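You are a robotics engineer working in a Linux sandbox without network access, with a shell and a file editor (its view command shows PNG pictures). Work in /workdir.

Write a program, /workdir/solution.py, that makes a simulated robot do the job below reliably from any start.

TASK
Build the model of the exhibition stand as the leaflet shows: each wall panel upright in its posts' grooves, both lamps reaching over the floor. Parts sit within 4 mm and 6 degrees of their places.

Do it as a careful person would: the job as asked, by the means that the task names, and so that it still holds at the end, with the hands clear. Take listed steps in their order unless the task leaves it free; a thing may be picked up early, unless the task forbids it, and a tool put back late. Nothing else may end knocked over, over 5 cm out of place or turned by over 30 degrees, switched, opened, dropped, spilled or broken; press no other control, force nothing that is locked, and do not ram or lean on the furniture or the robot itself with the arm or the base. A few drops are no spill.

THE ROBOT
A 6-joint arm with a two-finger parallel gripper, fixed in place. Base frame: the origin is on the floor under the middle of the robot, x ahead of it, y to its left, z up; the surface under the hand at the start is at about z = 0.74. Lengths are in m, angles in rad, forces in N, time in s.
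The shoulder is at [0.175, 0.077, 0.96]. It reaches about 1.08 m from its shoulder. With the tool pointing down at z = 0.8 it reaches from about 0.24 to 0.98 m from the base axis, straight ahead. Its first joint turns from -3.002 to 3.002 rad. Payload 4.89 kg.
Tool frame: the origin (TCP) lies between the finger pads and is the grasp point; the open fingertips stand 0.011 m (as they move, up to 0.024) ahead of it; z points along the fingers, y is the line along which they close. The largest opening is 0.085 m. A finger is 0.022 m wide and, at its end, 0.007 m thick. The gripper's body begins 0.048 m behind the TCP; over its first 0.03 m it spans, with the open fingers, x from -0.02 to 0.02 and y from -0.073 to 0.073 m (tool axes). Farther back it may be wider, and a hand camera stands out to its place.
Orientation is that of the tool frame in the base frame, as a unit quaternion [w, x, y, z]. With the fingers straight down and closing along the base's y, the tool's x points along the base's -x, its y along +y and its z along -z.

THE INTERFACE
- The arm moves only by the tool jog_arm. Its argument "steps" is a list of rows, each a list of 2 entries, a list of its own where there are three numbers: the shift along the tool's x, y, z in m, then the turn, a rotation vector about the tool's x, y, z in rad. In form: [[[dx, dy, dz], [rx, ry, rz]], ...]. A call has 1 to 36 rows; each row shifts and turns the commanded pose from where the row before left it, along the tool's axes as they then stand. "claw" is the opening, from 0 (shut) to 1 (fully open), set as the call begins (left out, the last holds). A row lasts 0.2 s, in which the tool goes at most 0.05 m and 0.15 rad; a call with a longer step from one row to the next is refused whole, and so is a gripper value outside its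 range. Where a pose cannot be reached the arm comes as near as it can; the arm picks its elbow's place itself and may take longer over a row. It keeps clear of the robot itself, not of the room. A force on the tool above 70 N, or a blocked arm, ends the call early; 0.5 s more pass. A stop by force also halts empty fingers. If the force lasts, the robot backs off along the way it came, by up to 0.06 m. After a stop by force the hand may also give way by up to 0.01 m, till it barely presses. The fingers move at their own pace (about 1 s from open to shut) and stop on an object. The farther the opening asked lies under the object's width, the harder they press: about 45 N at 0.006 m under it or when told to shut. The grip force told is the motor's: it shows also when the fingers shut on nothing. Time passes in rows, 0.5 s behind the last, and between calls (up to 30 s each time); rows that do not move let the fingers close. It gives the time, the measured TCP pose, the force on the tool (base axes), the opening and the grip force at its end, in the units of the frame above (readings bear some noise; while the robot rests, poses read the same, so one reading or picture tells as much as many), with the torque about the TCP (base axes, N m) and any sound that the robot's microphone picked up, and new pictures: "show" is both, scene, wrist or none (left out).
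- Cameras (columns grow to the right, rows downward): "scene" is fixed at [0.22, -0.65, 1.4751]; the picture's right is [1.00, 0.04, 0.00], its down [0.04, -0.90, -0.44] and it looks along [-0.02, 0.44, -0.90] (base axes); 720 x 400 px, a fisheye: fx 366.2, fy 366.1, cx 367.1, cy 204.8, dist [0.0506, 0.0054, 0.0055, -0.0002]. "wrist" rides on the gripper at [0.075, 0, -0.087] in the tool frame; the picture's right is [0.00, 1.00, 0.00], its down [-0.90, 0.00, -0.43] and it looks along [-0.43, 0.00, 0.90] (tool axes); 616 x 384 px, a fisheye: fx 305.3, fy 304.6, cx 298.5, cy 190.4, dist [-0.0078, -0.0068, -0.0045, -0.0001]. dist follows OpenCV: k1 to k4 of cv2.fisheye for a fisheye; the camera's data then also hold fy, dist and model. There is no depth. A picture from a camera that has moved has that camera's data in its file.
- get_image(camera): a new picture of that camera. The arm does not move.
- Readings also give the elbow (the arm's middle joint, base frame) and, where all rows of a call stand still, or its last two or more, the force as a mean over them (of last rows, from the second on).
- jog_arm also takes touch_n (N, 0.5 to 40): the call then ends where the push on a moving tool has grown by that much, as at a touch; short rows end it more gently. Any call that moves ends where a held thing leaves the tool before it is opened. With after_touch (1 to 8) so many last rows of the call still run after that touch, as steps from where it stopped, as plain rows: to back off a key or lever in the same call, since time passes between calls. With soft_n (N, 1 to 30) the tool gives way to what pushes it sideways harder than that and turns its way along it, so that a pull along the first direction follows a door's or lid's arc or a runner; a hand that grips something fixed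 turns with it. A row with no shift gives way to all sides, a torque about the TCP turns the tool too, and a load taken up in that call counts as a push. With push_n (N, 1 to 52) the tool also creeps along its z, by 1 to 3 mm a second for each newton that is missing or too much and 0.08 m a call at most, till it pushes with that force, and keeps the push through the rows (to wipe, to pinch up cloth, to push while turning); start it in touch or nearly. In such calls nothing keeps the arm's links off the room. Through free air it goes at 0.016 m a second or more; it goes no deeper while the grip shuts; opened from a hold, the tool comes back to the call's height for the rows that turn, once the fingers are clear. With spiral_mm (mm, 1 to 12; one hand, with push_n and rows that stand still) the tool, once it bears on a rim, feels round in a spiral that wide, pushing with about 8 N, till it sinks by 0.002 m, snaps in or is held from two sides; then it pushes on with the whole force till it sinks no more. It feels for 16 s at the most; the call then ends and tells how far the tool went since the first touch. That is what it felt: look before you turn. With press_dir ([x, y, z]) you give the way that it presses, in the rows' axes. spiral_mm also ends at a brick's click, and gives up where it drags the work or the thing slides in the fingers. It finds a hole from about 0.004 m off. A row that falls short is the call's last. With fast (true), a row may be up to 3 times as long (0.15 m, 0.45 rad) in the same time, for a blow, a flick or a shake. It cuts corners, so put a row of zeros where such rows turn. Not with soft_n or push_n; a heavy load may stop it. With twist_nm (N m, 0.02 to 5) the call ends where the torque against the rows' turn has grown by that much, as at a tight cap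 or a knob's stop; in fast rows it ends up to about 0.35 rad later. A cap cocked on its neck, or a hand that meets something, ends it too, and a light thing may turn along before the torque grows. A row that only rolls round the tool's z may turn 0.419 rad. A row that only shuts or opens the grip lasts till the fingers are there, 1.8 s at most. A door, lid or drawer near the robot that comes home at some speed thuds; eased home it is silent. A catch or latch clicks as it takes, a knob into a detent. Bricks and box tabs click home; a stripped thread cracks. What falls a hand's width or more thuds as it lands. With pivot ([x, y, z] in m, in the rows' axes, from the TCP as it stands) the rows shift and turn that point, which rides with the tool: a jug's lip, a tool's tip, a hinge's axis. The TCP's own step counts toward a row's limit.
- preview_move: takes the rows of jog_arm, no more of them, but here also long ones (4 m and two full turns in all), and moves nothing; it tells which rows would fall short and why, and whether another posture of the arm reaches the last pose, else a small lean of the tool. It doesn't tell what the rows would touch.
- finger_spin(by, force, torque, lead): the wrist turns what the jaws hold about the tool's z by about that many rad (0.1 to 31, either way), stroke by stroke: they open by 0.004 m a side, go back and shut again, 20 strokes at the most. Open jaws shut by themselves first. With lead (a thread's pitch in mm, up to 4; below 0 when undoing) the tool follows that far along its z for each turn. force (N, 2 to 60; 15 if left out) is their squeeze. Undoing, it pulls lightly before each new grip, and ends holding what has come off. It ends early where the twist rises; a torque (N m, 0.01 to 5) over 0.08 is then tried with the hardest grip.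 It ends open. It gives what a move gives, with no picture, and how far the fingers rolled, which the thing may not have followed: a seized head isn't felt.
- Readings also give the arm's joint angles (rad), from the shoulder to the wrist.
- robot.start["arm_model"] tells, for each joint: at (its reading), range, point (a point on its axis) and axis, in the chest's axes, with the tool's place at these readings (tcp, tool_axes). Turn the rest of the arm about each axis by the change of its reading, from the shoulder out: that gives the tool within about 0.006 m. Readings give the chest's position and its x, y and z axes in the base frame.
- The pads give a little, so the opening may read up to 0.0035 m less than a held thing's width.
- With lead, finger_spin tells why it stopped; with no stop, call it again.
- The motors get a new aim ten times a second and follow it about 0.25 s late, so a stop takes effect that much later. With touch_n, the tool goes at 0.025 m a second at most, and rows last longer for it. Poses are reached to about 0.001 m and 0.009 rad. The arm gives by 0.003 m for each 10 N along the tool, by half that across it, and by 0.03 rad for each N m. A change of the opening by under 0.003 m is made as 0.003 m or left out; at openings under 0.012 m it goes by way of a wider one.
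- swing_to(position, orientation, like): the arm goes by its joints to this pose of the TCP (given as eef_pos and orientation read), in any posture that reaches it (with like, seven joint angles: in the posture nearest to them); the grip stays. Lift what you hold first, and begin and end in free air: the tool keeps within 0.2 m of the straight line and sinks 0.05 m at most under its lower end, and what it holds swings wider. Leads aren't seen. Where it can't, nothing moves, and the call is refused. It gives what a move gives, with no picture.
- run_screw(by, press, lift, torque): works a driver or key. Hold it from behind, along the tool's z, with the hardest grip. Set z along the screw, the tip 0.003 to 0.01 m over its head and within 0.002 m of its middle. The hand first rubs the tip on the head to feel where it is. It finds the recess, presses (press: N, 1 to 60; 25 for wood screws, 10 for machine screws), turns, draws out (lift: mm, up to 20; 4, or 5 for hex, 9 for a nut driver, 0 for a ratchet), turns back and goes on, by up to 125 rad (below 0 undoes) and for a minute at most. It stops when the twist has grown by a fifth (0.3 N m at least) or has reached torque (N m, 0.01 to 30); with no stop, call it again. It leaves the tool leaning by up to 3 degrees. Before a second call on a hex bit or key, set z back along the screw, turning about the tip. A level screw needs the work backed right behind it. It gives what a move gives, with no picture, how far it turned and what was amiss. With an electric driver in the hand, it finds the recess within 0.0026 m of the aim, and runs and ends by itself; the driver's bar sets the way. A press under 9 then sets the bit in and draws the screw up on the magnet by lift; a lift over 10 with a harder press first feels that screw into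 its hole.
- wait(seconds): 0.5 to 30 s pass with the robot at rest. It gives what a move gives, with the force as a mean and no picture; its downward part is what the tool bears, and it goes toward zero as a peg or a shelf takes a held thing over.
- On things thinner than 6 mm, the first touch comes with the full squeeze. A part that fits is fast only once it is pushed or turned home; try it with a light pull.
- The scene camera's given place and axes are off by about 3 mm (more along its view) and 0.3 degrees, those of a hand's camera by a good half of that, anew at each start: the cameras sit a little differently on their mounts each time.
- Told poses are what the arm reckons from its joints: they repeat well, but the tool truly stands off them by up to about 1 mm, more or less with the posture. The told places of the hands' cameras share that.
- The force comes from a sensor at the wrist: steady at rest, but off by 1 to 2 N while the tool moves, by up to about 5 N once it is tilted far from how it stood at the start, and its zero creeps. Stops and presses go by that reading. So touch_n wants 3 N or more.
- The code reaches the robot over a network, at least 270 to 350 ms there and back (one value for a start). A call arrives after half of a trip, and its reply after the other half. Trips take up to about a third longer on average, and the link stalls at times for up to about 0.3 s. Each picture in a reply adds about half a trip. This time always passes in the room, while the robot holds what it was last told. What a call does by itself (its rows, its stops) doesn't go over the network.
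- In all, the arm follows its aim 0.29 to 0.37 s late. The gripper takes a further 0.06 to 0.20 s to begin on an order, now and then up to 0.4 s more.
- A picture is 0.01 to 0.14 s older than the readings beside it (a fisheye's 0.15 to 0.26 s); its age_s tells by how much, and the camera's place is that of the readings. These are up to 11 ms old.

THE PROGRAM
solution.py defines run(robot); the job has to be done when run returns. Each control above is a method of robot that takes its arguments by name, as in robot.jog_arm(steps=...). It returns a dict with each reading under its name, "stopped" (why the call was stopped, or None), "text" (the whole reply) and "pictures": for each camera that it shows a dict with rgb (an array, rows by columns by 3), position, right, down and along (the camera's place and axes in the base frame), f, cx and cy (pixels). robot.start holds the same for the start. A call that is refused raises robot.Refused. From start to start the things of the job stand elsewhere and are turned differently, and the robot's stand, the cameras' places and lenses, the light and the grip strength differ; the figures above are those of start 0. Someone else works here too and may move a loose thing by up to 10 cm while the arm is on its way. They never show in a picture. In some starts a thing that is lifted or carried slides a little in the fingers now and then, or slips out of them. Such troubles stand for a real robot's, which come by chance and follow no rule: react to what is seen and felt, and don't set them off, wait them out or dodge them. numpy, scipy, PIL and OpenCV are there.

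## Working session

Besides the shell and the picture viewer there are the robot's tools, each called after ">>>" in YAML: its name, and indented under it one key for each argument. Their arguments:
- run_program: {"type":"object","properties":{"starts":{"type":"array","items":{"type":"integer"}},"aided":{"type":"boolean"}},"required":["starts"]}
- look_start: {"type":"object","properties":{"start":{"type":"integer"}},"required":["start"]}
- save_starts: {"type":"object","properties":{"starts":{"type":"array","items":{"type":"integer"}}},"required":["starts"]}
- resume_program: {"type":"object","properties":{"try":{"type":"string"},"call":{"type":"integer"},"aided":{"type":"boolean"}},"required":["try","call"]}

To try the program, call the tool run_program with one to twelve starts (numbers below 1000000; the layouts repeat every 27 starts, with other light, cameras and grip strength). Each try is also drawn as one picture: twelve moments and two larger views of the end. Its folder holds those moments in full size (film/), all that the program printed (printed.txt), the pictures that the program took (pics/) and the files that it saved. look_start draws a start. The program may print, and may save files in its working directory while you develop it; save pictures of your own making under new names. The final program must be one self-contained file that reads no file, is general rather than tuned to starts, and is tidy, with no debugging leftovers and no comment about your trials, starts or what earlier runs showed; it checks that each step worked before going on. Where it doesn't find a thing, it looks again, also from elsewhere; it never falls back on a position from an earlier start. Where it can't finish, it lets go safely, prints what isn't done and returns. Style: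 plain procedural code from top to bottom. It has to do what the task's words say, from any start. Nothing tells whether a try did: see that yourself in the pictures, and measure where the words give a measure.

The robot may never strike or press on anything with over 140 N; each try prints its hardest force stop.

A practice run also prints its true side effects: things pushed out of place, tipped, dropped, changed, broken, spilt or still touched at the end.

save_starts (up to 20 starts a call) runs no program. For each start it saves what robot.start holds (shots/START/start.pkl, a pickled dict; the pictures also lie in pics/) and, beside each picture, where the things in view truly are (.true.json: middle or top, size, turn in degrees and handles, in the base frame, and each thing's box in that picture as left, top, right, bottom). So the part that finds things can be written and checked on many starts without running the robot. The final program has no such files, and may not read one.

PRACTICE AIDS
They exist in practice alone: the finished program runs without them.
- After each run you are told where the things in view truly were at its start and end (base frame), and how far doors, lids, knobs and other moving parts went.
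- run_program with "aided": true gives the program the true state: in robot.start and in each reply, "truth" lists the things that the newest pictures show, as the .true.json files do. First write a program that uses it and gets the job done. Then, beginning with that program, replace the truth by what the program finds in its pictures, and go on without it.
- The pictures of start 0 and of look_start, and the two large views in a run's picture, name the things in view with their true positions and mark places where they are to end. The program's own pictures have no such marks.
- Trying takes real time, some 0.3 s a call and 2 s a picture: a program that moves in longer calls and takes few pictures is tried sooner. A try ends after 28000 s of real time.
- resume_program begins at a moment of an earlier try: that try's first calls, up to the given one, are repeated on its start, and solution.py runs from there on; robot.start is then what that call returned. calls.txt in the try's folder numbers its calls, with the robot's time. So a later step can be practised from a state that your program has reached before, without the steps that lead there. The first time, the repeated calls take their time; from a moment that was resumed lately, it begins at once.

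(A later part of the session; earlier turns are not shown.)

```bash
cd /workdir/dev; cat src/10_geometry.py src/20_parts.py src/30_camera.py
```

```text
"""Builds the model of the exhibition stand in the order of its leaflet.

Every part is found in pictures of the wrist camera by fitting its shape to the
edges and colours there.  Grasps and ways are planned on a model of the arm.
A held part is measured again over its place, felt into it, let go only once it
is seated, and then looked at.  Lengths are in metres unless a name says mm.
"""
import functools
import itertools
from dataclasses import dataclass
from types import SimpleNamespace

import cv2
import numpy as np
from scipy.spatial import ConvexHull
from scipy.spatial.transform import Rotation

MM = 0.001
DEG = np.pi / 180
X, Y, Z = np.eye(3)


# ---------------------------------------------------------------- poses

def unit(v):
    return np.asarray(v, float) / np.linalg.norm(v, axis=-1, keepdims=True)


def pose(place=(0, 0, 0), axes=np.eye(3)):
    T = np.eye(4)
    T[:3, :3], T[:3, 3] = axes, place
    return T


def turn(vector):
    return pose(axes=cv2.Rodrigues(np.array(vector, float))[0])


def turn_vector(T):
    return Rotation.from_matrix(T[:3, :3]).as_rotvec()


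def inverse(T):
    return pose(-T[:3, :3].T @ T[:3, 3], T[:3, :3].T)


def carry(T, points):
    return np.asarray(points) @ T[:3, :3].T + T[:3, 3]


def moved(T, shift):
    return pose(shift) @ T


def turned_about(point, vector):
    return pose(point) @ turn(vector) @ pose(-np.asarray(point, float))


def flat_pose(x, y, z, yaw):
    return pose((x, y, z)) @ turn(Z * yaw)


def yaw_of(T):
    return np.arctan2(T[1, 0], T[0, 0])


def between(A, B, share):
    axes = A[:3, :3] @ turn(share * turn_vector(inverse(A) @ B))[:3, :3]
    return pose(A[:3, 3] + share * (B[:3, 3] - A[:3, 3]), axes)


def apart(A, B):
    """Distance and angle between two poses."""
    return np.linalg.norm(A[:3, 3] - B[:3, 3]), np.linalg.norm(turn_vector(inverse(A) @ B))


# ---------------------------------------------------------------- shapes

def solid(corners_mm, colour):
    """A convex solid: its corners, the planes of its faces and its edges."""
    corners = np.array(corners_mm, float) * MM
    hull = ConvexHull(corners)
    planes, face = np.unique(hull.equations.round(6) + 0.0, axis=0, return_inverse=True)
    edges = []
    for a, (triangle, others) in enumerate(zip(hull.simplices, hull.neighbors)):
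        for k, b in enumerate(others):
            if face[a] < face[b]:
                edges.append((*np.delete(triangle, k), face[a], face[b]))
    return {"corners": corners, "planes": planes, "edges": edges, "colour": colour,
            "triangles": list(zip(hull.simplices, face))}


def box(xs, ys, zs, colour=None):
    return solid(list(itertools.product(xs, ys, zs)), colour)


def block(width, depth, zs, colour=None, at=(0, 0)):
    return box((at[0] - width / 2, at[0] + width / 2), (at[1] - depth / 2, at[1] + depth / 2), zs, colour)


def ring(diameter, z, at=(0, 0), count=20):
    angles = np.arange(count) * 2 * np.pi / count
    return [(at[0] + diameter / 2 * np.cos(a), at[1] + diameter / 2 * np.sin(a), z) for a in angles]


def disc(diameter, zs, colour, at=(0, 0)):
    return solid(ring(diameter, zs[0], at) + ring(diameter, zs[1], at), colour)


def shape(solids, spacing=2.0 * MM, least=2):
    """Solids with points along their edges and on their faces, to compare with pictures."""
    edge_rows, face_rows, colours = [], [], []
    chance = np.random.default_rng(0)
    for body in solids:
        corners, planes = body["corners"], body["planes"]
        for i, j, a, b in body["edges"]:
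            length = np.linalg.norm(corners[j] - corners[i])
            count = int(np.clip(length / spacing, least, 14 + length / (6 * spacing))) if length > 0.3 * MM else 0
            for share in (np.arange(count) + 1) / (count + 1):
                edge_rows.append([corners[i] + share * (corners[j] - corners[i]),
                                  (corners[j] - corners[i]) / length, planes[a, :3], planes[b, :3]])
        for triangle, face in body["triangles"]:
            a, b, c = corners[triangle]
            area = np.linalg.norm(np.cross(b - a, c - a)) / 2
            for mix in chance.dirichlet((1, 1, 1), chance.poisson(area / (1.5 * spacing) ** 2)):
                face_rows.append([mix @ corners[triangle], planes[face, :3]])
                colours.append(body["colour"])
    edges, faces = np.array(edge_rows), np.array(face_rows)
    bare = ~inside(solids, faces[:, 0] + 0.01 * MM * faces[:, 1]) & np.not_equal(colours, None)
    order = chance.permutation(np.flatnonzero(bare))
    corners = np.vstack([body["corners"] for body in solids])
    return {"solids": solids, "edges": edges, "faces": faces[order], "colours": np.array(colours)[order],
            "low": corners.min(0), "high": corners.max(0), "corners": corners}


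def inside(solids, points):
    return np.any([(points @ body["planes"][:, :3].T + body["planes"][:, 3] < 0).all(1) for body in solids], axis=0)


def distances_to(solids, eye, directions, skin=0.1 * MM):
    """How far each ray from the eye goes until it meets one of the solids."""
    nearest = np.full(len(directions), np.inf)
    for body in solids:
        offset = body["corners"].mean(0) - eye
        radius = np.linalg.norm(body["corners"] - eye - offset, axis=1).max()
        aimed = np.flatnonzero((directions @ offset) ** 2 > offset @ offset - radius ** 2)
        height = body["planes"] @ np.r_[eye, 1] + skin
        slope = directions[aimed] @ body["planes"][:, :3].T + 1e-12
        enter = np.where(slope < 0, -height / slope, 0).max(1)
        leave = np.where(slope > 0, -height / slope, np.inf).min(1)
        nearest[aimed] = np.minimum(nearest[aimed], np.where((enter < leave) & (leave > 0), enter, np.inf))
    return nearest


# ---------------------------------------------------------------- the kit
# Shapes are in mm, with the origin in the middle of the underside.

POST_HOLES = [(-138, 92), (-46, 92), (46, 92), (138, 92), (-138, -92), (138, -92)]
POST_RACK_HOLES = [(x, y) for y in (-50, 0, 50) for x in (-25, 25)]
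PANEL_RACK_SLOTS = [-90, -30, 30, 90]
FLOOR_TOP = 28


def floor_solids():
    skin = (FLOOR_TOP - 0.04, FLOOR_TOP)
    mark = (FLOOR_TOP, FLOOR_TOP + 0.04)
    pockets = [block(22.6, 22.6, mark, "board", (-90, 35)), block(28.6, 28.6, mark, "board", (85, 35)),
               disc(28.4, mark, "board", (-45, -35)), block(60.6, 25.6, mark, "board", (70, -45))]
    holes = [block(16, 16, mark, "hole", at) for at in POST_HOLES]
    return [block(320, 230, (0, skin[0])), block(320, 230, skin, "slate")] + pockets + holes


def post_solids():
    levels = ((0, 7.4, 2.5), (4, 7.7, 2.2), (150, 7.7, 2.2), (154, 7.4, 2.5))
    bars = [solid([(sx * x, sy * y, z) for z, outer, inner in levels
                   for x in (inner, outer) for y in (inner, outer)], "metal")
            for sx in (-1, 1) for sy in (-1, 1)]
    return bars + [block(7.2, 7.2, (0, 154), "metal")]


def panel_shape(width, colour):
    return shape([block(width, 3, (0, 120), colour)], least=6)


def panel_rack_solids():
    slots = [block(84, 4, (22, 22.04), None, (0, y)) for y in PANEL_RACK_SLOTS]
    return [block(200, 220, (0, 22), "board")] + slots


def lamp_solids():
    return [block(22.3, 22.3, (0, 22), "black"),
            box((-1.5, 1.5), (-32, -11.15), (18.5, 21), "metal"),
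            solid(ring(11.8, 8.5, (0, -35), 12) + ring(6.8, 20.5, (0, -35), 12), "black")]


def beam_solids():
    caps = [block(22.3, 22.3, (0, 22), "teal", (x, 0)) for x in (-138, 138)]
    return caps + [block(253.7, 9.8, (0, 22), "teal")]


def leaflet_solids():
    return [solid([(x, y + back, z) for x in (-210.5, 210.5) for y, z in ((0, 4), (150, 265)) for back in (0, 1)],
                  "paper")]


SHAPES = {
    "floor": shape(floor_solids(), 4 * MM),
    "leaflet": shape(leaflet_solids(), 6 * MM),
    "post rack": shape([block(90, 140, (0, 30), "board")], 4 * MM),
    "panel rack": shape(panel_rack_solids(), 4 * MM),
    "table": shape([disc(28.2, (0, 7.3), "white"), disc(7.7, (7.3, 50), "white"), disc(34, (50, 58), "cork")]),
    "tower": shape([block(27.6, 27.6, (0, 70.5), "yellow"), block(27.6, 27.6, (70.5, 76), "black")]),
    "plinth": shape([block(21.7, 21.7, (0, 48), "white"), disc(20, (48, 51), "black")]),
    "counter": shape([block(59.6, 24.4, (0, 50), "green"), block(64.4, 28.2, (50, 53), "white")]),
    "post": shape(post_solids()),
    "teal panel": panel_shape(83, "jade"),
    "white panel": panel_shape(83, "white"),
    "orange panel": panel_shape(83, "orange"),
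    "purple panel": panel_shape(175, "purple"),
    "lamp": shape(lamp_solids(), 1.5 * MM),
    "beam": shape(beam_solids()),
}


def handling(widths, grips, depth, turns, end=0):
    return SimpleNamespace(widths=widths, grips=grips, depth=depth * MM, turns=turns, end=end * MM)


# A part's widths across its y and its x, where the jaws can take it so; its grips, each as the x and z
# of the point to hold and how far the fingertips pass it; how deep it goes in; in how many turns it fits;
# and for a long part, how far along its x the camera has to stand to see its end.
PANEL_GRIPS = [(0, 104, 22), (0, 86, 22), (-15, 90, 22), (15, 90, 22)]
PARTS = {
    "table": handling((34, 34), [(0, 54, 18), (0, 54, 9)], 6, 12),
    "tower": handling((27.6, 27.6), [(0, 64, 20), (0, 68, 8)], 6, 4),
    "plinth": handling((21.7, 21.7), [(0, 38, 18), (0, 42, 8)], 6, 4),
    "counter": handling((28.2, 64.4), [(0, 51, 16), (0, 51, 9)], 6, 2),
    "post": handling((15.4, 15.4), [(0, 142, 21), (0, 130, 21), (0, 110, 21)], 22, 4),
    "teal panel": handling((3, None), PANEL_GRIPS, 132, 2, 50),
    "white panel": handling((3, None), PANEL_GRIPS, 132, 2, 50),
    "orange panel": handling((3, None), PANEL_GRIPS, 132, 2, 50),
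    "purple panel": handling((3, None), [(x, z, 22) for z in (104, 88) for x in (-35, 35, 0, -62, 62)], 132, 2, 96),
    "lamp": handling((None, 22.3), [(0, 14, 9), (0, 17, 7)], 11, 1),
    "beam": handling((9.8, None), [(x, z, 9) for z in (13, 17) for x in (-60, 60, 0)], 11, 2, 127),
}


def seat(x, y, z, yaw=0):
    return flat_pose(x * MM, y * MM, z * MM, yaw * DEG)


# The leaflet's steps, with the parts' seats in the floor's frame.
STEPS = [
    [("table", seat(-45, -35, 22)), ("tower", seat(85, 35, 22)),
     ("plinth", seat(-90, 35, 22)), ("counter", seat(70, -45, 22))],
    [("post", seat(x, y, 6)) for x, y in POST_HOLES],
    [("teal panel", seat(-92, 92, 28)), ("white panel", seat(0, 92, 28)), ("orange panel", seat(92, 92, 28))],
    [("purple panel", seat(-138, 0, 28, 90))],
    [("lamp", seat(-46, 92, 149)), ("lamp", seat(46, 92, 149))],
    [("beam", seat(0, -92, 149))],
]


# ---------------------------------------------------------------- the camera

def camera_pose(picture):
    axes = np.array([picture["right"], picture["down"], picture["along"]]).T
    return pose(picture["position"], Rotation.from_matrix(axes).as_matrix())


def to_pixels(view, local):
    """Fisheye projection of points given in the camera's axes."""
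    off_axis = np.hypot(local[..., 0], local[..., 1]) + 1e-12
    angle = np.minimum(np.arctan2(off_axis, local[..., 2]), 1.45)
    bent = angle * np.polyval(view["lens"], angle * angle)
    return view["centre"] + view["focal"] * local[..., :2] * (bent / off_axis)[..., None]


def project(view, points):
    return to_pixels(view, carry(inverse(view["eye"]), points))


def rays(view, pixels):
    flat = (np.asarray(pixels, float) - view["centre"]) / view["focal"]
    bent = np.linalg.norm(flat, axis=-1) + 1e-12
    angle = bent
    for _ in range(6):
        angle = bent / np.polyval(view["lens"], np.minimum(angle, 1.45) ** 2)
    local = np.concatenate([flat * (np.sin(angle) / bent)[..., None], np.cos(angle)[..., None]], axis=-1)
    return local @ view["eye"][:3, :3].T


def sample(image, pixels, how=cv2.INTER_LINEAR):
    """The image's values at an array of pixels; zero outside the image."""
    flat = np.reshape(pixels, (-1, 2)).astype(np.float32)
    padded = np.resize(flat, (len(flat) // 512 + 1, 512, 2))
    values = cv2.remap(image, padded, None, how).reshape(-1, *image.shape[2:])
    return values[:len(flat)].reshape(*np.shape(pixels)[:-1], *image.shape[2:])
```

```bash
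cd /workdir/dev; cat src/40_fit.py src/45_search.py src/47_calibrate.py
```

```text
# ---------------------------------------------------------------- fitting shapes to edges

def slopes(view):
    """The picture's colour gradients along its columns and rows."""
    if "slopes" not in view:
        smooth = cv2.GaussianBlur(view["rgb"].astype(np.float32), (0, 0), 0.7)
        view["slopes"] = [cv2.Sobel(smooth, -1, dx, 1 - dx, scale=1 / 8) for dx in (1, 0)]
    return view["slopes"]


def in_picture(view, pixels, border=6):
    size = np.array(view["rgb"].shape[1::-1])
    off_axis = np.linalg.norm((pixels - view["centre"]) / view["focal"], axis=-1)
    return ((pixels > border) & (pixels < size - 1 - border)).all(-1) & (off_axis < 0.98)


def first_hits(view, directions, others):
    """Distances along rays from the camera to the fingers or to other things, given as (solids, pose)."""
    nearest = np.full(len(directions), np.inf)
    for solids, T in [(finger_solids(view["opening"]), view["tool"]), *others]:
        eye = carry(inverse(T), view["eye"][:3, 3])
        nearest = np.minimum(nearest, distances_to(solids, eye, directions @ T[:3, :3]))
    return nearest


def visible_edges(view, form, T, others):
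    """The rows of the shape's edges that this view should show."""
    edges = form["edges"]
    sight = carry(inverse(T), view["eye"][:3, 3]) - edges[:, 0]
    facing = np.einsum("nk,njk->nj", unit(sight), edges[:, 2:]) > 0
    rounded = (edges[:, 2] * edges[:, 3]).sum(1) > 0.8
    across = np.abs((unit(sight) * edges[:, 1]).sum(1)) < 0.985
    edges = edges[np.where(rounded, facing[:, 0] ^ facing[:, 1], facing.any(1)) & across]
    edges = edges[in_picture(view, project(view, carry(T, edges[:, 0])))]
    sight = carry(T, edges[:, 0]) - view["eye"][:3, 3]
    hits = first_hits(view, unit(sight), [(form["solids"], T), *others])
    return edges[hits > np.linalg.norm(sight, axis=1)]


def edge_offsets(view, edges, T, reach):
    """For edge points: their places, how many pixels a shift moves them across the edge,
    how many pixels off the picture's edge lies, and how strong that is."""
    points, tangents = carry(T, edges[:, 0]), edges[:, 1] @ T[:3, :3].T
    outward = unit(np.cross(points - view["eye"][:3, 3], tangents))
    pixels, ahead, aside = project(view, np.array([points, points + 1e-5 * tangents, points + 1e-5 * outward]))
    normals = unit(ahead - pixels)[:, ::-1] * (1, -1)
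    leverage = outward * (((aside - pixels) * normals).sum(1) / 1e-5)[:, None]
    steps = np.arange(-reach - 0.5, reach + 0.6, 0.5)
    probes = pixels[:, None] + steps[:, None] * normals[:, None]
    slope = sum(sample(image, probes, cv2.INTER_CUBIC) * normals[:, None, k, None]
                for k, image in enumerate(slopes(view)))
    strength = np.linalg.norm(slope, axis=2)
    before, here, after = strength[:, :-2], strength[:, 1:-1], strength[:, 2:]
    merit = np.where((here >= before) & (here > after), np.sqrt(here), 0) * np.exp(-(steps[1:-1] / reach) ** 2)
    best = np.arange(len(edges)), merit.argmax(1)
    bend = np.minimum(before[best] - 2 * here[best] + after[best], -1e-6)
    offsets = steps[1:-1][best[1]] + np.clip(0.25 * (before[best] - after[best]) / bend, -0.25, 0.25)
    return points, leverage, offsets, np.where(merit[best] > 0, here[best], 0)


def twist_rows(points, leverage, frame):
    """How the offsets change with a small shift and turn in this frame."""
    return np.c_[leverage @ frame[:3, :3], np.cross(points - frame[:3, 3], leverage) @ frame[:3, :3]]


def twisted(frame, twist):
    return frame @ pose(twist[:3]) @ turn(twist[3:]) @ inverse(frame)


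def robust_step(rows, offsets, strength, spread, so_far, reach):
    """A least squares step that heeds the prior spread and disregards stray edges."""
    trust = np.clip((strength - 2) / 6, 0, 1) / 0.6 ** 2
    step = np.zeros(len(spread))
    for scale in np.geomspace(reach / 2, max(reach / 6, 0.35), 6):
        weights = trust / (1 + ((offsets - rows @ step) / scale) ** 2) ** 1.5
        normal = rows.T @ (rows * weights[:, None]) + np.diag(spread ** -2.0)
        step = np.linalg.solve(normal, rows.T @ (weights * offsets) - so_far / spread ** 2)
    return step, np.linalg.inv(normal)


def fit(views, form, T, spread, others=(), frame=None, reaches=(4, 2.5, 1.5)):
    """Moves a shape onto its edges in the views.  The spread tells how far it may shift (mm) and turn
    (degrees) in the frame.  Gives the pose, the share of its edges that agree, and their number."""
    frame = pose(T[:3, 3]) if frame is None else frame
    spread = np.multiply(spread, [MM] * 3 + [DEG] * 3) + 1e-6
    twist, first = np.zeros(6), T
    for reach in reaches:
        found = [edge_offsets(view, visible_edges(view, form, T, others), T, reach) for view in views]
        points, leverage, offsets, strength = map(np.concatenate, zip(*found))
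        rows = twist_rows(points, leverage, moved(frame, frame[:3, :3] @ twist[:3]))
        step, _ = robust_step(rows, offsets, strength, spread, twist, reach)
        twist += step
        T = twisted(frame, twist) @ first
    agree = (np.abs(offsets - rows @ step) < 0.7) & (strength > 4)
    return T, agree.sum() / (len(agree) + 5), agree.sum()


# ---------------------------------------------------------------- searching by colour

# How each material looks from above, and how much darker it is on a side.
PALETTE = {"slate": (115, 123, 130), "board": (152, 129, 95), "black": (82, 84, 83), "metal": (232, 232, 225),
           "white": (232, 234, 231), "cork": (200, 170, 129), "yellow": (225, 192, 66), "green": (76, 130, 121),
           "teal": (82, 157, 151), "jade": (78, 146, 138), "orange": (215, 130, 68), "purple": (125, 98, 165),
           "paper": (165, 165, 155), "hole": (52, 46, 38)}
SHADE = np.array([0.6, 0.565, 0.49])
BENCH = (187, 172, 138)


def tones(rgb):
    """Brightness and two hues, as logarithms."""
    red, green, blue = np.moveaxis(np.log(np.asarray(rgb, np.float32) + 15), -1, 0)
    return np.stack([(red + green + blue) / 3, red - green, blue - green], axis=-1)


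def bench_gain(rgb):
    """The white balance that gives the bench, which is the largest bright area, its usual hue."""
    pixels = rgb.reshape(-1, 3).astype(float)
    low, high = np.percentile(pixels.sum(1), (75, 95))
    gain = BENCH / np.median(pixels[(pixels.sum(1) >= low) & (pixels.sum(1) <= high)], axis=0)
    return gain / gain.mean()


def likeness(view, colour, from_above):
    """A picture of how well each pixel matches a material, from 0 to 1."""
    if "tones" not in view:
        view["tones"] = tones(cv2.GaussianBlur(view["rgb"], (0, 0), 0.6) * view["gain"])
    wanted = tones(np.multiply(PALETTE[colour], 1 if from_above else SHADE))
    leeway = 0.04 + 0.2 * np.abs(wanted - tones(BENCH))
    leeway[0] = 0.2 if from_above else 0.33
    return np.exp(-0.5 * (((view["tones"] - wanted) / leeway) ** 2).sum(-1)).astype(np.float32)


def colour_match(views, form, T, others):
    """How well the visible faces have their colours, each material counting alike.  Metal mirrors on its sides."""
    faces, colours = form["faces"][:400], form["colours"][:400]
    points, normals = carry(T, faces[:, 0]), faces[:, 1] @ T[:3, :3].T
    kinds = np.char.add(colours.astype(str), np.where(normals[:, 2] > 0.4, " top", " side"))
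    scores = {kind: [] for kind in kinds}
    for view in views:
        sight, pixels = points - view["eye"][:3, 3], project(view, points)
        shown = in_picture(view, pixels) & ((unit(sight) * normals).sum(1) < -0.25)
        shown &= first_hits(view, unit(sight), [(form["solids"], T), *others]) > np.linalg.norm(sight, axis=1)
        patch = {"rgb": sample(view["rgb"], pixels)[None], "gain": view["gain"]}
        patch["tones"] = tones(patch["rgb"] * view["gain"])
        for kind in set(kinds[shown]) - {"metal side"}:
            match = likeness(patch, kind.split()[0], kind.endswith("top"))[0]
            scores[kind] += match[shown & (kinds == kind)].tolist()
    weights = np.sqrt([len(values) for values in scores.values()])
    return weights @ [np.mean(values or 0) for values in scores.values()] / (weights.sum() + 1)


def depth_map(view, others):
    """Distances to the fingers and to known things, for every second pixel."""
    rows, columns = view["rgb"].shape[:2]
    pixels = np.stack(np.meshgrid(np.arange(0, columns, 2), np.arange(0, rows, 2)), axis=-1)
    depth = first_hits(view, rays(view, pixels).reshape(-1, 3), others).reshape(pixels.shape[:2])
    depth[~in_picture(view, pixels)] = 0
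    return cv2.erode(np.minimum(depth, 9).astype(np.float32), np.ones((2, 2)))


def colour_layer(views, depths, grid, colour):
    """How well the views agree that a material lies face up at each point of a grid."""
    total, count = 0, 0.6
    for view, depth in zip(views, depths):
        pixels = project(view, grid)
        distance = np.linalg.norm(grid - view["eye"][:3, 3], axis=-1)
        weight = (sample(depth, pixels / 2, cv2.INTER_NEAREST) > distance - 4 * MM) * np.minimum(0.45 / distance, 1.5)
        total, count = total + weight * sample(likeness(view, colour, True), pixels), count + weight
    return (total / count).astype(np.float32)


def square_grid(centre, cell, cells):
    ticks = np.arange(-cells, cells + 1) * cell
    return np.stack(np.meshgrid(centre[0] + ticks, centre[1] + ticks, centre[2]), axis=-1)[:, :, 0]


def stencils(form, rest, cell, cells):
    """The shape from straight above: for each material and height, a filter that answers to its outline."""
    eye = carry(inverse(rest), Z * 100)
    directions = unit(carry(inverse(rest), square_grid((0, 0, 0), cell / 2, 2 * cells).reshape(-1, 3)) - eye)
    heights = np.array([100 - distances_to([body], eye, directions, 0) for body in form["solids"]])
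    colours = np.array([body["colour"] or "" for body in form["solids"]])[heights.argmax(0)]
    heights = heights.max(0)
    levels = np.round((heights.max() - heights) / max(heights.max() / 6, 4 * MM))
    covered = (heights > -1) & (colours != "")
    for colour, level in sorted(set(zip(colours[covered], levels[covered]))):
        mask = covered & (colours == colour) & (levels == level)
        whole, part = (cv2.pyrDown(m.reshape(4 * cells + 1, -1).astype(np.float32))
                       for m in (covered & (colours == colour) & (np.abs(levels - level) < 1.5), mask))
        outline = (whole - 0.85 * cv2.GaussianBlur(whole, (0, 0), 2.5)) * np.clip(
            cv2.GaussianBlur(part, (0, 0), 2.5) / (cv2.GaussianBlur(whole, (0, 0), 2.5) + 1e-4), 0, 1)
        yield colour, heights[mask].mean(), outline / (outline[outline > 0].sum() + 1) ** 0.6


def likely_poses(views, depths, form, rest, centre, radius, count):
    """Places and turns, within a square round the centre, where the shape's upper faces match the views."""
    corners = carry(rest, form["corners"])
    cell = np.clip(np.ptp(corners, axis=0)[:2].min() / 9, 2.5 * MM, 6 * MM)
    reach = np.linalg.norm(corners[:, :2], axis=1).max()
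    rim, inner = int(reach / cell) + 6, int(radius / cell)
    layers = [(colour_layer(views, depths, square_grid(centre + Z * height, cell, inner + rim), colour), stencil)
              for colour, height, stencil in stencils(form, rest, cell, rim)]
    best, best_yaw = np.full((2, 2 * inner + 1, 2 * inner + 1), -9, np.float32)
    for yaw in np.linspace(0, 360, int(3 * reach / cell) + 8, endpoint=False):
        spin = cv2.getRotationMatrix2D((rim, rim), -yaw, 1)
        score = sum(cv2.matchTemplate(layer, cv2.warpAffine(stencil, spin, stencil.shape), cv2.TM_CCORR)
                    for layer, stencil in layers)
        best_yaw[score > best] = yaw * DEG
        best = np.maximum(best, score)
    rows, columns = np.nonzero((best == cv2.dilate(best, np.ones((7, 7)))) & (best > 0.25 * best.max()))
    order = np.argsort(-best[rows, columns])[:count]
    return [flat_pose(centre[0] + (x - inner) * cell, centre[1] + (y - inner) * cell, centre[2], best_yaw[y, x]) @ rest
            for y, x in zip(rows[order], columns[order])]


def judge(views, form, T, spread, others, reaches=(4, 2.5, 1.5), frame=None):
    """Fits a shape and rates the outcome by its edges and colours."""
    T, agreement, _ = fit(views, form, T, spread, others, frame, reaches)
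    return agreement * np.sqrt(colour_match(views, form, T, others)), T


def search(views, depths, form, rest, centre, radius, others, count=1):
    """The best poses of a shape that rests on the level of the centre, with their ratings."""
    size = np.ptp(carry(rest, form["corners"]), axis=0)
    guesses = [T for T in likely_poses(views, depths, form, rest, centre, radius, 12 + count)
               if not any(inside(solids, carry(inverse(U) @ T, [Z * 5 * MM])) for solids, U in others)]
    guesses[count:] = sorted(guesses[count:], key=lambda T: -colour_match(views, form, T, others))
    quarters = (0, 1, 2, 3) if max(size[:2]) < 0.06 else (0, 2)
    found = []
    for guess in guesses[:2 + count]:
        turned = [turned_about(guess[:3, 3], Z * k * np.pi / 2) @ guess for k in quarters]
        rating, T = max((judge(views, form, T, (8, 8, 1, 0.1, 0.1, 20), others, (6, 4, 2.5, 1.5)) for T in turned),
                        key=lambda pair: pair[0])
        found.append((rating, T))
    return sorted(found, key=lambda pair: -pair[0])


# ---------------------------------------------------------------- the camera's true place on the hand

def calibrate(views, floor):
    """Fits the floor, the camera's mount and a small error of each tool pose to views of the floor.
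    Sets the views' eyes right, and gives the floor's pose and the mount's correction."""
    spread = np.r_[[10 * MM] * 2, 2 * MM, [0.001] * 2, 0.05, [2.5 * MM] * 2, 4 * MM, [0.006] * 3,
                   np.tile([0.6 * MM] * 3 + [0.0008] * 3, len(views))]
    twists = np.zeros((2 + len(views), 6))
    first, eyes = floor, [view["eye"] for view in views]
    for reach in (8, 5, 3, 2, 1.5, 1.5):
        found = []
        for k, view in enumerate(views):
            edges = visible_edges(view, SHAPES["floor"], floor, [])
            points, leverage, offsets, strength = edge_offsets(view, edges, floor, reach)
            rows = np.zeros((len(edges), *twists.shape))
            rows[:, 0] = twist_rows(points, leverage, pose(floor[:3, 3]))
            rows[:, 1] = -twist_rows(points, leverage, view["eye"])
            rows[:, 2 + k] = -twist_rows(points, leverage, view["tool"])
            found.append((rows.reshape(-1, twists.size), offsets, strength))
        step, _ = robust_step(*map(np.concatenate, zip(*found)), spread, twists.ravel(), reach)
        twists += step.reshape(-1, 6)
        floor = twisted(pose(first[:3, 3]), twists[0]) @ first
        correction = twisted(np.eye(4), twists[1])
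        for view, eye, twist in zip(views, eyes, twists[2:]):
            view["eye"] = twisted(view["tool"], twist) @ eye @ correction
    return floor, correction
```

```bash
cd /workdir/dev; cat src/50_arm.py src/60_moves.py src/65_world.py src/70_routes.py
```

```text
# ---------------------------------------------------------------- the arm's geometry

FULL_OPENING = 0.085


def arm_sizes(start):
    model = start["arm_model"]
    points = np.array(model["point"])[[0, 1, 3, 4, 5, 6]]
    across = np.array(model["axis"][1])
    flat = points - np.outer((points - points[0]) @ across, across)
    return {"foot": points[0] + np.round(start["chest position"], 3),
            "upper": np.linalg.norm(flat[2] - flat[1]), "fore": np.linalg.norm(flat[3] - flat[2]),
            "side": (points[4] - points[0]) @ across, "wrist": np.linalg.norm(flat[5] - flat[4] + (
                np.array(model["tool_axes"][2]) * ((flat[4] - flat[5]) @ model["tool_axes"][2]))),
            "hand": (np.array(model["tcp"]) - points[4]) @ model["tool_axes"][2],
            "range": np.array(model["range"])[[0, 1, 3, 4, 5, 6]]}


def turns(axis, angles):
    return Rotation.from_rotvec(np.outer(angles, axis)).as_matrix()


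def joints_for(arm, tools):
    """Joint angles (elbow up) for tool poses, and how much reach is left; below 0 there is none."""
    tools = np.reshape(tools, (-1, 4, 4))
    wrist = tools[:, :3, 3] - arm["hand"] * tools[:, :3, 2] - arm["foot"]
    radius = np.maximum(np.hypot(wrist[:, 0], wrist[:, 1]), arm["side"] + MM)
    swing = np.arctan2(wrist[:, 1], wrist[:, 0]) - np.arcsin(arm["side"] / radius)
    axes = turns(Z, -swing) @ tools[:, :3, :3]
    lean = np.arcsin(np.clip(-axes[:, 1, 2], -1, 1))
    pitch = np.arctan2(-axes[:, 0, 2], -axes[:, 2, 2])
    rest = turns(X, lean) @ turns(Y, -pitch) @ axes
    roll = np.arctan2(rest[:, 1, 0], -rest[:, 0, 0])
    out = np.sqrt(radius ** 2 - arm["side"] ** 2) - arm["wrist"] * np.cos(pitch)
    up = wrist[:, 2] + arm["wrist"] * np.sin(pitch)
    span, upper, fore = np.hypot(out, up), arm["upper"], arm["fore"]
    elbow = np.arccos(np.clip((span ** 2 - upper ** 2 - fore ** 2) / (2 * upper * fore), -1, 1))
    shoulder = np.arctan2(out, up) - np.arctan2(fore * np.sin(elbow), upper + fore * np.cos(elbow))
    joints = np.c_[swing, shoulder, elbow, shoulder + elbow - pitch, lean + np.pi / 2, roll]
    inside = ((joints > arm["range"][:, 0] + 0.1) & (joints < arm["range"][:, 1] - 0.1)).all(1)
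    usable = inside & (np.abs(lean) < 68 * DEG) & (elbow < 2.6)
    return joints, np.where(usable, upper + fore - span - 3 * MM, -1.0)


def arm_frames(arm, joints):
    """Poses of the upper arm, the forearm, the wrist and the tool at these joint angles."""
    joints = np.reshape(joints, (-1, 6))
    frames = np.tile(np.eye(4), (4, len(joints), 1, 1))
    plane = turns(Z, joints[:, 0])
    pitches = np.cumsum(joints[:, 1:4] * (1, 1, -1), axis=1)
    for k in range(3):
        frames[k, :, :3, :3] = plane @ turns(Y, pitches[:, k])
    frames[3, :, :3, :3] = (frames[2, :, :3, :3] @ turns(X, np.pi / 2 - joints[:, 4])
                            @ np.diag([-1.0, 1.0, -1.0]) @ turns(Z, joints[:, 5]))
    frames[0, :, :3, 3] = arm["foot"]
    frames[1, :, :3, 3] = frames[0, :, :3, 3] + arm["upper"] * frames[0, :, :3, 2]
    frames[2, :, :3, 3] = frames[1, :, :3, 3] + arm["fore"] * frames[1, :, :3, 2]
    frames[3, :, :3, 3] = (frames[2, :, :3, 3] + frames[2, :, :3, :3] @ (arm["wrist"], arm["side"], 0)
                           + arm["hand"] * frames[3, :, :3, 2])
    return frames


def bounds(low, high, T=np.eye(4)):
    """A box as its middle's pose and its half sizes."""
    low, high = np.asarray(low, float), np.asarray(high, float)
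    return T @ pose((low + high) / 2), (high - low) / 2


def fingertip_ahead(opening):
    """The fingers swing forward as they shut."""
    link = 0.05715
    return 0.011 + 0.93 * (np.sqrt(link ** 2 - (opening / 2 - 0.0049) ** 2) - 0.043)


def finger_limits(opening):
    """Boxes round the pads, the fingers and their links, in the tool frame."""
    half, tip = opening / 2, fingertip_ahead(opening)
    limits = []
    for side in (-1, 1):
        for x, inner, outer, back, front in ((0.011, 0, 0.008, 0.040, 0), (0.0115, 0.002, 0.016, 0.050, 0.013),
                                             (0.0195, 0.003, 0.034, 0.075, 0.036)):
            ys = sorted((side * (half + inner), side * (half + outer)))
            limits.append(((-x, ys[0], tip - back), (x, ys[1], tip - front)))
    return limits


@functools.lru_cache(maxsize=None)
def finger_solids(opening):
    """What of the hand hides things from its camera."""
    limits = finger_limits(opening) + [((-0.02, -0.075, -0.1), (0.02, 0.075, -0.056))]
    return [box(*np.transpose([low, high]) / MM + (-0.5, 0.5)) for low, high in limits]


def hand_boxes(opening):
    """The fingers, the gripper's body and the camera, in the tool frame."""
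    limits = [((-0.040, -0.045, -0.300), (0.040, 0.045, -0.075)),
              ((0.035, -0.023, -0.130), (0.100, 0.023, -0.078)),
              ((-0.020, -0.066 - opening / 10, -0.100), (0.020, 0.066 + opening / 10, -0.048))]
    return [bounds(low, high) for low, high in limits + finger_limits(opening)]


LINK_BOXES = [(0, bounds((-0.055, 0.075, -0.06), (0.055, 0.20, 0.485))),
              (1, bounds((-0.045, -0.04, -0.06), (0.045, 0.055, 0.392))),
              (2, bounds((-0.04, -0.06, -0.04), (0.04, 0.175, 0.04))),
              (2, bounds((-0.06, 0.094, -0.04), (0.14, 0.174, 0.04)))]


def gaps(frames, halves, obstacles):
    """For each of many boxes, a lower bound of its distance from the obstacles, up to 0.05 m."""
    nearest = np.full(len(frames), 0.05)
    others = np.array([T for T, _ in obstacles])
    other_halves = np.array([half for _, half in obstacles])
    local = np.einsum("mji,nmj->nmi", others[:, :3, :3], frames[:, None, :3, 3] - others[None, :, :3, 3])
    rough = np.linalg.norm(np.maximum(np.abs(local) - other_halves, 0), axis=2)
    n, m = np.nonzero(rough - np.linalg.norm(halves, axis=1)[:, None] < 0.05)
    A, B = frames[n, :3, :3].transpose(0, 2, 1), others[m, :3, :3].transpose(0, 2, 1)
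    crossed = np.cross(A[:, :, None], B[:, None, :]).reshape(-1, 9, 3)
    lengths = np.linalg.norm(crossed, axis=2, keepdims=True)
    axes = np.concatenate([A, B, np.where(lengths > 1e-3, crossed / (lengths + 1e-12), A[:, :1])], axis=1)
    spread = (np.abs(axes @ A.transpose(0, 2, 1)) @ halves[n, :, None]
              + np.abs(axes @ B.transpose(0, 2, 1)) @ other_halves[m, :, None])
    offset = np.abs(axes @ (frames[n, :3, 3] - others[m, :3, 3])[:, :, None])
    np.minimum.at(nearest, n, (offset - spread).max(axis=(1, 2)))
    return nearest


def clearance(arm, joints, tool_boxes, obstacles):
    """The room left between the obstacles and the arm with its tool's boxes, at each set of joint angles."""
    frames = arm_frames(arm, joints)
    boxes = LINK_BOXES + [(3, b) for b in tool_boxes]
    placed = np.concatenate([frames[link] @ T for link, (T, _) in boxes])
    halves = np.repeat([half for _, (_, half) in boxes], frames.shape[1], axis=0)
    return gaps(placed, halves, obstacles).reshape(len(boxes), -1).min(0)


def upright_tool(place, heading, tilt=0.0):
    """Fingers down, with the camera looking along the heading; a tilt turns the fingers that way too."""
    return flat_pose(*place, heading) @ turn(Y * (np.pi - tilt))


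# ---------------------------------------------------------------- moving

class Trouble(Exception):
    """A step that did not work out."""


def take_reply(job, reply):
    job.reply = reply
    w, x, y, z = reply["orientation"]
    job.tool = pose(reply["eef_pos"], Rotation.from_quat([x, y, z, w]).as_matrix())
    job.width = reply["grip_width"]


def jog(job, poses, **options):
    """Runs through the poses, one row each, and keeps track of where the arm is aimed."""
    for first in range(0, len(poses), 36):
        stations = [job.aim] + list(poses[first:first + 36])
        steps = [inverse(A) @ B for A, B in zip(stations, stations[1:])]
        rows = [[step[:3, 3].round(7).tolist(), turn_vector(step).round(7).tolist()] for step in steps]
        now = {key: value for key, value in options.items() if key != "show" or first + 36 >= len(poses)}
        take_reply(job, job.robot.jog_arm(steps=rows, **now))
        job.aim = stations[-1]
        distance, angle = apart(job.tool, job.aim)
        if job.reply["stopped"] or distance > 8 * MM or angle > 0.06:
            fine = [between(A, B, share) for A, B in zip(stations, stations[1:]) for share in np.linspace(0, 1, 26)]
            job.aim = min(fine, key=lambda T: np.dot(apart(T, job.tool), (1, 0.05)))
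            return False
    return True


def settle_aim(job):
    """In free air the arm stands within a millimetre and half a degree of its aim."""
    shift = job.tool[:3, 3] - job.aim[:3, 3]
    twist = turn_vector(job.tool @ inverse(job.aim))
    job.aim = pose(job.aim[:3, 3] + shift - np.clip(shift, -0.9 * MM, 0.9 * MM),
                   turn(twist - np.clip(twist, -0.007, 0.007))[:3, :3] @ job.aim[:3, :3])


def line(A, B, step=0.04):
    distance, angle = apart(A, B)
    count = int(max(distance / step, angle / (3.3 * step))) + 1
    return [between(A, B, (k + 1) / count) for k in range(count)]


def arc(arm, A, B, step=0.04):
    """Poses from A to B, evenly in the joints."""
    ends = joints_for(arm, [A, B])[0]
    count = 1
    while True:
        poses = arm_frames(arm, np.linspace(*ends, count + 1))[3]
        sizes = np.array([apart(P, Q) for P, Q in zip(poses, poses[1:])]) / (step, 3.3 * step)
        if sizes.max() <= 1.1:
            return list(poses[1:-1]) + [B]
        count = int(count * sizes.max()) + 1


def glide(job, poses, **options):
    """A move through free air, which has to arrive."""
    arrived = jog(job, poses, **options)
    settle_aim(job)
    if not arrived:
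        raise Trouble("the arm did not arrive: " + (job.reply["stopped"] or "it fell short"))


def snap(job, poses=(), **options):
    """Takes a picture with the wrist camera, after a move if one is given."""
    last = poses[-1] if len(poses) else job.aim
    glide(job, list(poses) + [last] * 4, show="wrist", **options)
    picture = job.reply["pictures"]["wrist"]
    return {"rgb": picture["rgb"], "tool": job.tool, "eye": job.tool @ job.mount, "opening": job.width,
            "focal": np.array([picture["f"], picture["fy"]]), "centre": np.array([picture["cx"], picture["cy"]]),
            "lens": np.r_[picture["dist"][::-1], 1.0], "gain": job.gain}


def polar(job, radius, bearing, z):
    return np.r_[job.arm["foot"][:2] + radius * np.array([np.cos(bearing), np.sin(bearing)]), z]


def bearing_of(job, point):
    """The distance and the direction of a point from the arm's first axis."""
    x, y = point[:2] - job.arm["foot"][:2]
    return np.hypot(x, y), np.arctan2(y, x)


def begin(robot):
    job = SimpleNamespace(robot=robot, arm=arm_sizes(robot.start), gain=np.ones(3), level=0.74, things=[],
                          held=None, chance=np.random.default_rng(0))
    take_reply(job, robot.start)
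    job.tool[:3, :3] = Rotation.from_matrix(np.transpose(robot.start["arm_model"]["tool_axes"])).as_matrix()
    job.aim = job.tool
    job.mount = inverse(job.tool) @ camera_pose(robot.start["pictures"]["wrist"])
    return job


# ---------------------------------------------------------------- what stands where

@dataclass(eq=False)
class Thing:
    kind: str
    pose: np.ndarray
    seat: np.ndarray = None


def outline_boxes(kind, T):
    """Boxes round a thing of this kind and pose."""
    form = SHAPES[kind]
    if kind == "leaflet":
        slope = form["high"] - form["low"]
        slanted = T @ turn(X * np.arctan2(slope[2], slope[1]))
        return [bounds((-0.215, 0, -0.05), (0.215, np.hypot(*slope[1:]) + 0.01, 0.006), slanted)]
    if kind in ("lamp", "beam"):
        return [bounds(body["corners"].min(0), body["corners"].max(0), T) for body in form["solids"]]
    return [bounds(form["low"], form["high"], T)]


def scenery(job, *without):
    """The things that can hide something from the camera."""
    return [(SHAPES[thing.kind]["solids"], job.tool @ job.hold if thing is job.held else thing.pose)
            for thing in job.things if thing not in without]


def obstacles_but(job, *without):
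    bench = bounds((-3, -3, job.level - 0.5), (3, 3, job.level))
    return [bench] + [b for thing in job.things if thing not in without for b in outline_boxes(thing.kind, thing.pose)]


def laden_boxes(opening, kind=None, hold=None):
    return hand_boxes(opening) + (outline_boxes(kind, hold) if kind else [])


def settle_parts(job):
    """What is built on the floor goes with it."""
    for thing in job.things:
        if thing.seat is not None:
            thing.pose = job.floor.pose @ thing.seat


def set_floor(job, T):
    job.floor.pose = flat_pose(T[0, 3], T[1, 3], job.level, yaw_of(T))
    settle_parts(job)


# ---------------------------------------------------------------- ways through the room

def room(job, poses, boxes, obstacles):
    """The clearance at each of the tool's poses; below 0 also where it is out of reach."""
    joints, reach = joints_for(job.arm, poses)
    return np.where(reach > 0, clearance(job.arm, joints, boxes, obstacles), -1.0)


def joint_span(first, second):
    """About how far the hand goes between two sets of joint angles."""
    return np.linalg.norm((second - first) * (0.8, 0.8, 0.5, 0.35, 0.35, 0.15), axis=-1)


def lifts(job, T, boxes, obstacles):
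    """Poses straight above T to which the way is free."""
    column = [moved(T, Z * height) for height in np.arange(0, 0.255, 0.01)]
    free = room(job, column, boxes, obstacles)
    top = max(np.logical_and.accumulate(free >= min(free[0] - MM, 4 * MM)).sum() - 1, 0)
    return [column[k] for k in (0, 4, 8, 13, 19) if k < top] + [column[top]]


def clear_test(job, ends, boxes, obstacles, margin):
    """A test for joint moves: they keep the margin, or gain it on leaving an end that has less."""
    at_ends = clearance(job.arm, ends, boxes, obstacles)

    def is_clear(first, second):
        joints = np.linspace(first, second, int(joint_span(first, second) / 0.01) + 2)
        wanted = np.min([free - MM + 0.08 * joint_span(end, joints) for end, free in zip(ends, at_ends)], axis=0)
        return (clearance(job.arm, joints, boxes, obstacles) >= np.clip(wanted, 2.5 * MM, margin)).all()

    return is_clear


def detour(job, ends, is_clear):
    """Grows trees of clear joint moves from both ends till they meet; gives the corners between, or None."""
    chance = np.random.default_rng(0)
    trees = [[[ends[0]]], [[ends[1]]]]
    for k in range(300):
        grown, other = trees[k % 2], trees[1 - k % 2]
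        wish = ends[0] + np.clip(chance.uniform(-0.5, 1.5), 0, 1) * (ends[1] - ends[0])
        wish = wish + chance.normal((0, -0.25, 0.15, 0, 0, 0), (0.15, 0.2, 0.3, 0.35, 0.2, 0.4))
        path = min(grown, key=lambda path: joint_span(path[-1], wish))
        new = path[-1] + (wish - path[-1]) * min(chance.uniform(0.04, 0.3) / joint_span(path[-1], wish), 1)
        joints, reach = joints_for(job.arm, arm_frames(job.arm, new)[3])
        if reach[0] > 0 and np.allclose(joints[0], new, atol=0.01) and is_clear(path[-1], new):
            grown.append(path + [new])
            meeting = min(other, key=lambda path: joint_span(path[-1], new))
            if is_clear(new, meeting[-1]):
                corners = (path + [new] + meeting[::-1])[::1 - 2 * (k % 2)]
                for j in range(len(corners) - 2, 0, -1):
                    if is_clear(corners[j - 1], corners[j + 1]):
                        del corners[j]
                return list(arm_frames(job.arm, corners)[3][1:-1])
    return None


def route(job, A, B, boxes, obstacles):
    """The corners of a clear way: straight up from A, by the joints, and straight down to B.  Or None."""
    def cost(pair):
        lowest = [min((T @ frame)[2, 3] - np.abs((T @ frame)[2, :3]) @ half for frame, half in boxes) for T in pair]
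        too_low = np.maximum(job.level + 0.19 - np.array(lowest), 0).sum()
        return pair[0][2, 3] + pair[1][2, 3] + too_low * min(30 * apart(A, B)[0], 4)

    if joints_for(job.arm, B)[1][0] <= 0:
        return None
    ups, downs = lifts(job, A, boxes, obstacles), lifts(job, B, boxes, obstacles)
    for up, down in sorted(itertools.product(ups, downs), key=cost):
        ends = joints_for(job.arm, [up, down])[0]
        if clear_test(job, ends, boxes, obstacles, 20 * MM)(*ends):
            return [A, up, down, B]
    ends = joints_for(job.arm, [ups[-1], downs[-1]])[0]
    for margin in (20 * MM, 8 * MM):
        corners = detour(job, ends, clear_test(job, ends, boxes, obstacles, margin))
        if corners is not None:
            return [A, ups[-1], *corners, downs[-1], B]
    return None


def way_to(job, goal, opening=None):
    """The rows of a clear way from here to the goal, with a rest at each corner."""
    if job.held:
        boxes = laden_boxes(job.width, job.held.kind, job.hold)
    else:
        boxes = hand_boxes(job.width) + hand_boxes(opening or job.width)[2:]
    corners = route(job, job.aim, goal, boxes, obstacles_but(job, job.held))
    if corners is None:
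        raise Trouble("there is no clear way")
    rows = []
    for k, (A, B) in enumerate(zip(corners, corners[1:])):
        if max(apart(A, B)) > 1e-6:
            upright = k in (0, len(corners) - 2)
            rows += (line(A, B, 0.03) if upright else arc(job.arm, A, B, 0.04 if len(corners) == 4 else 0.025))
            rows += [B] * 2
    return rows[:-2]


def robot_allows(job, poses):
    """Whether the robot's own body leaves room for the arm on the way through these poses."""
    stations = [job.aim] + poses
    steps = [inverse(A) @ B for A, B in zip(stations, stations[1:])]
    rows = [[step[:3, 3].tolist(), turn_vector(step).tolist()] for step in steps]
    try:
        return "robot's body" not in job.robot.preview_move(steps=rows)["text"]
    except job.robot.Refused:
        return True
```

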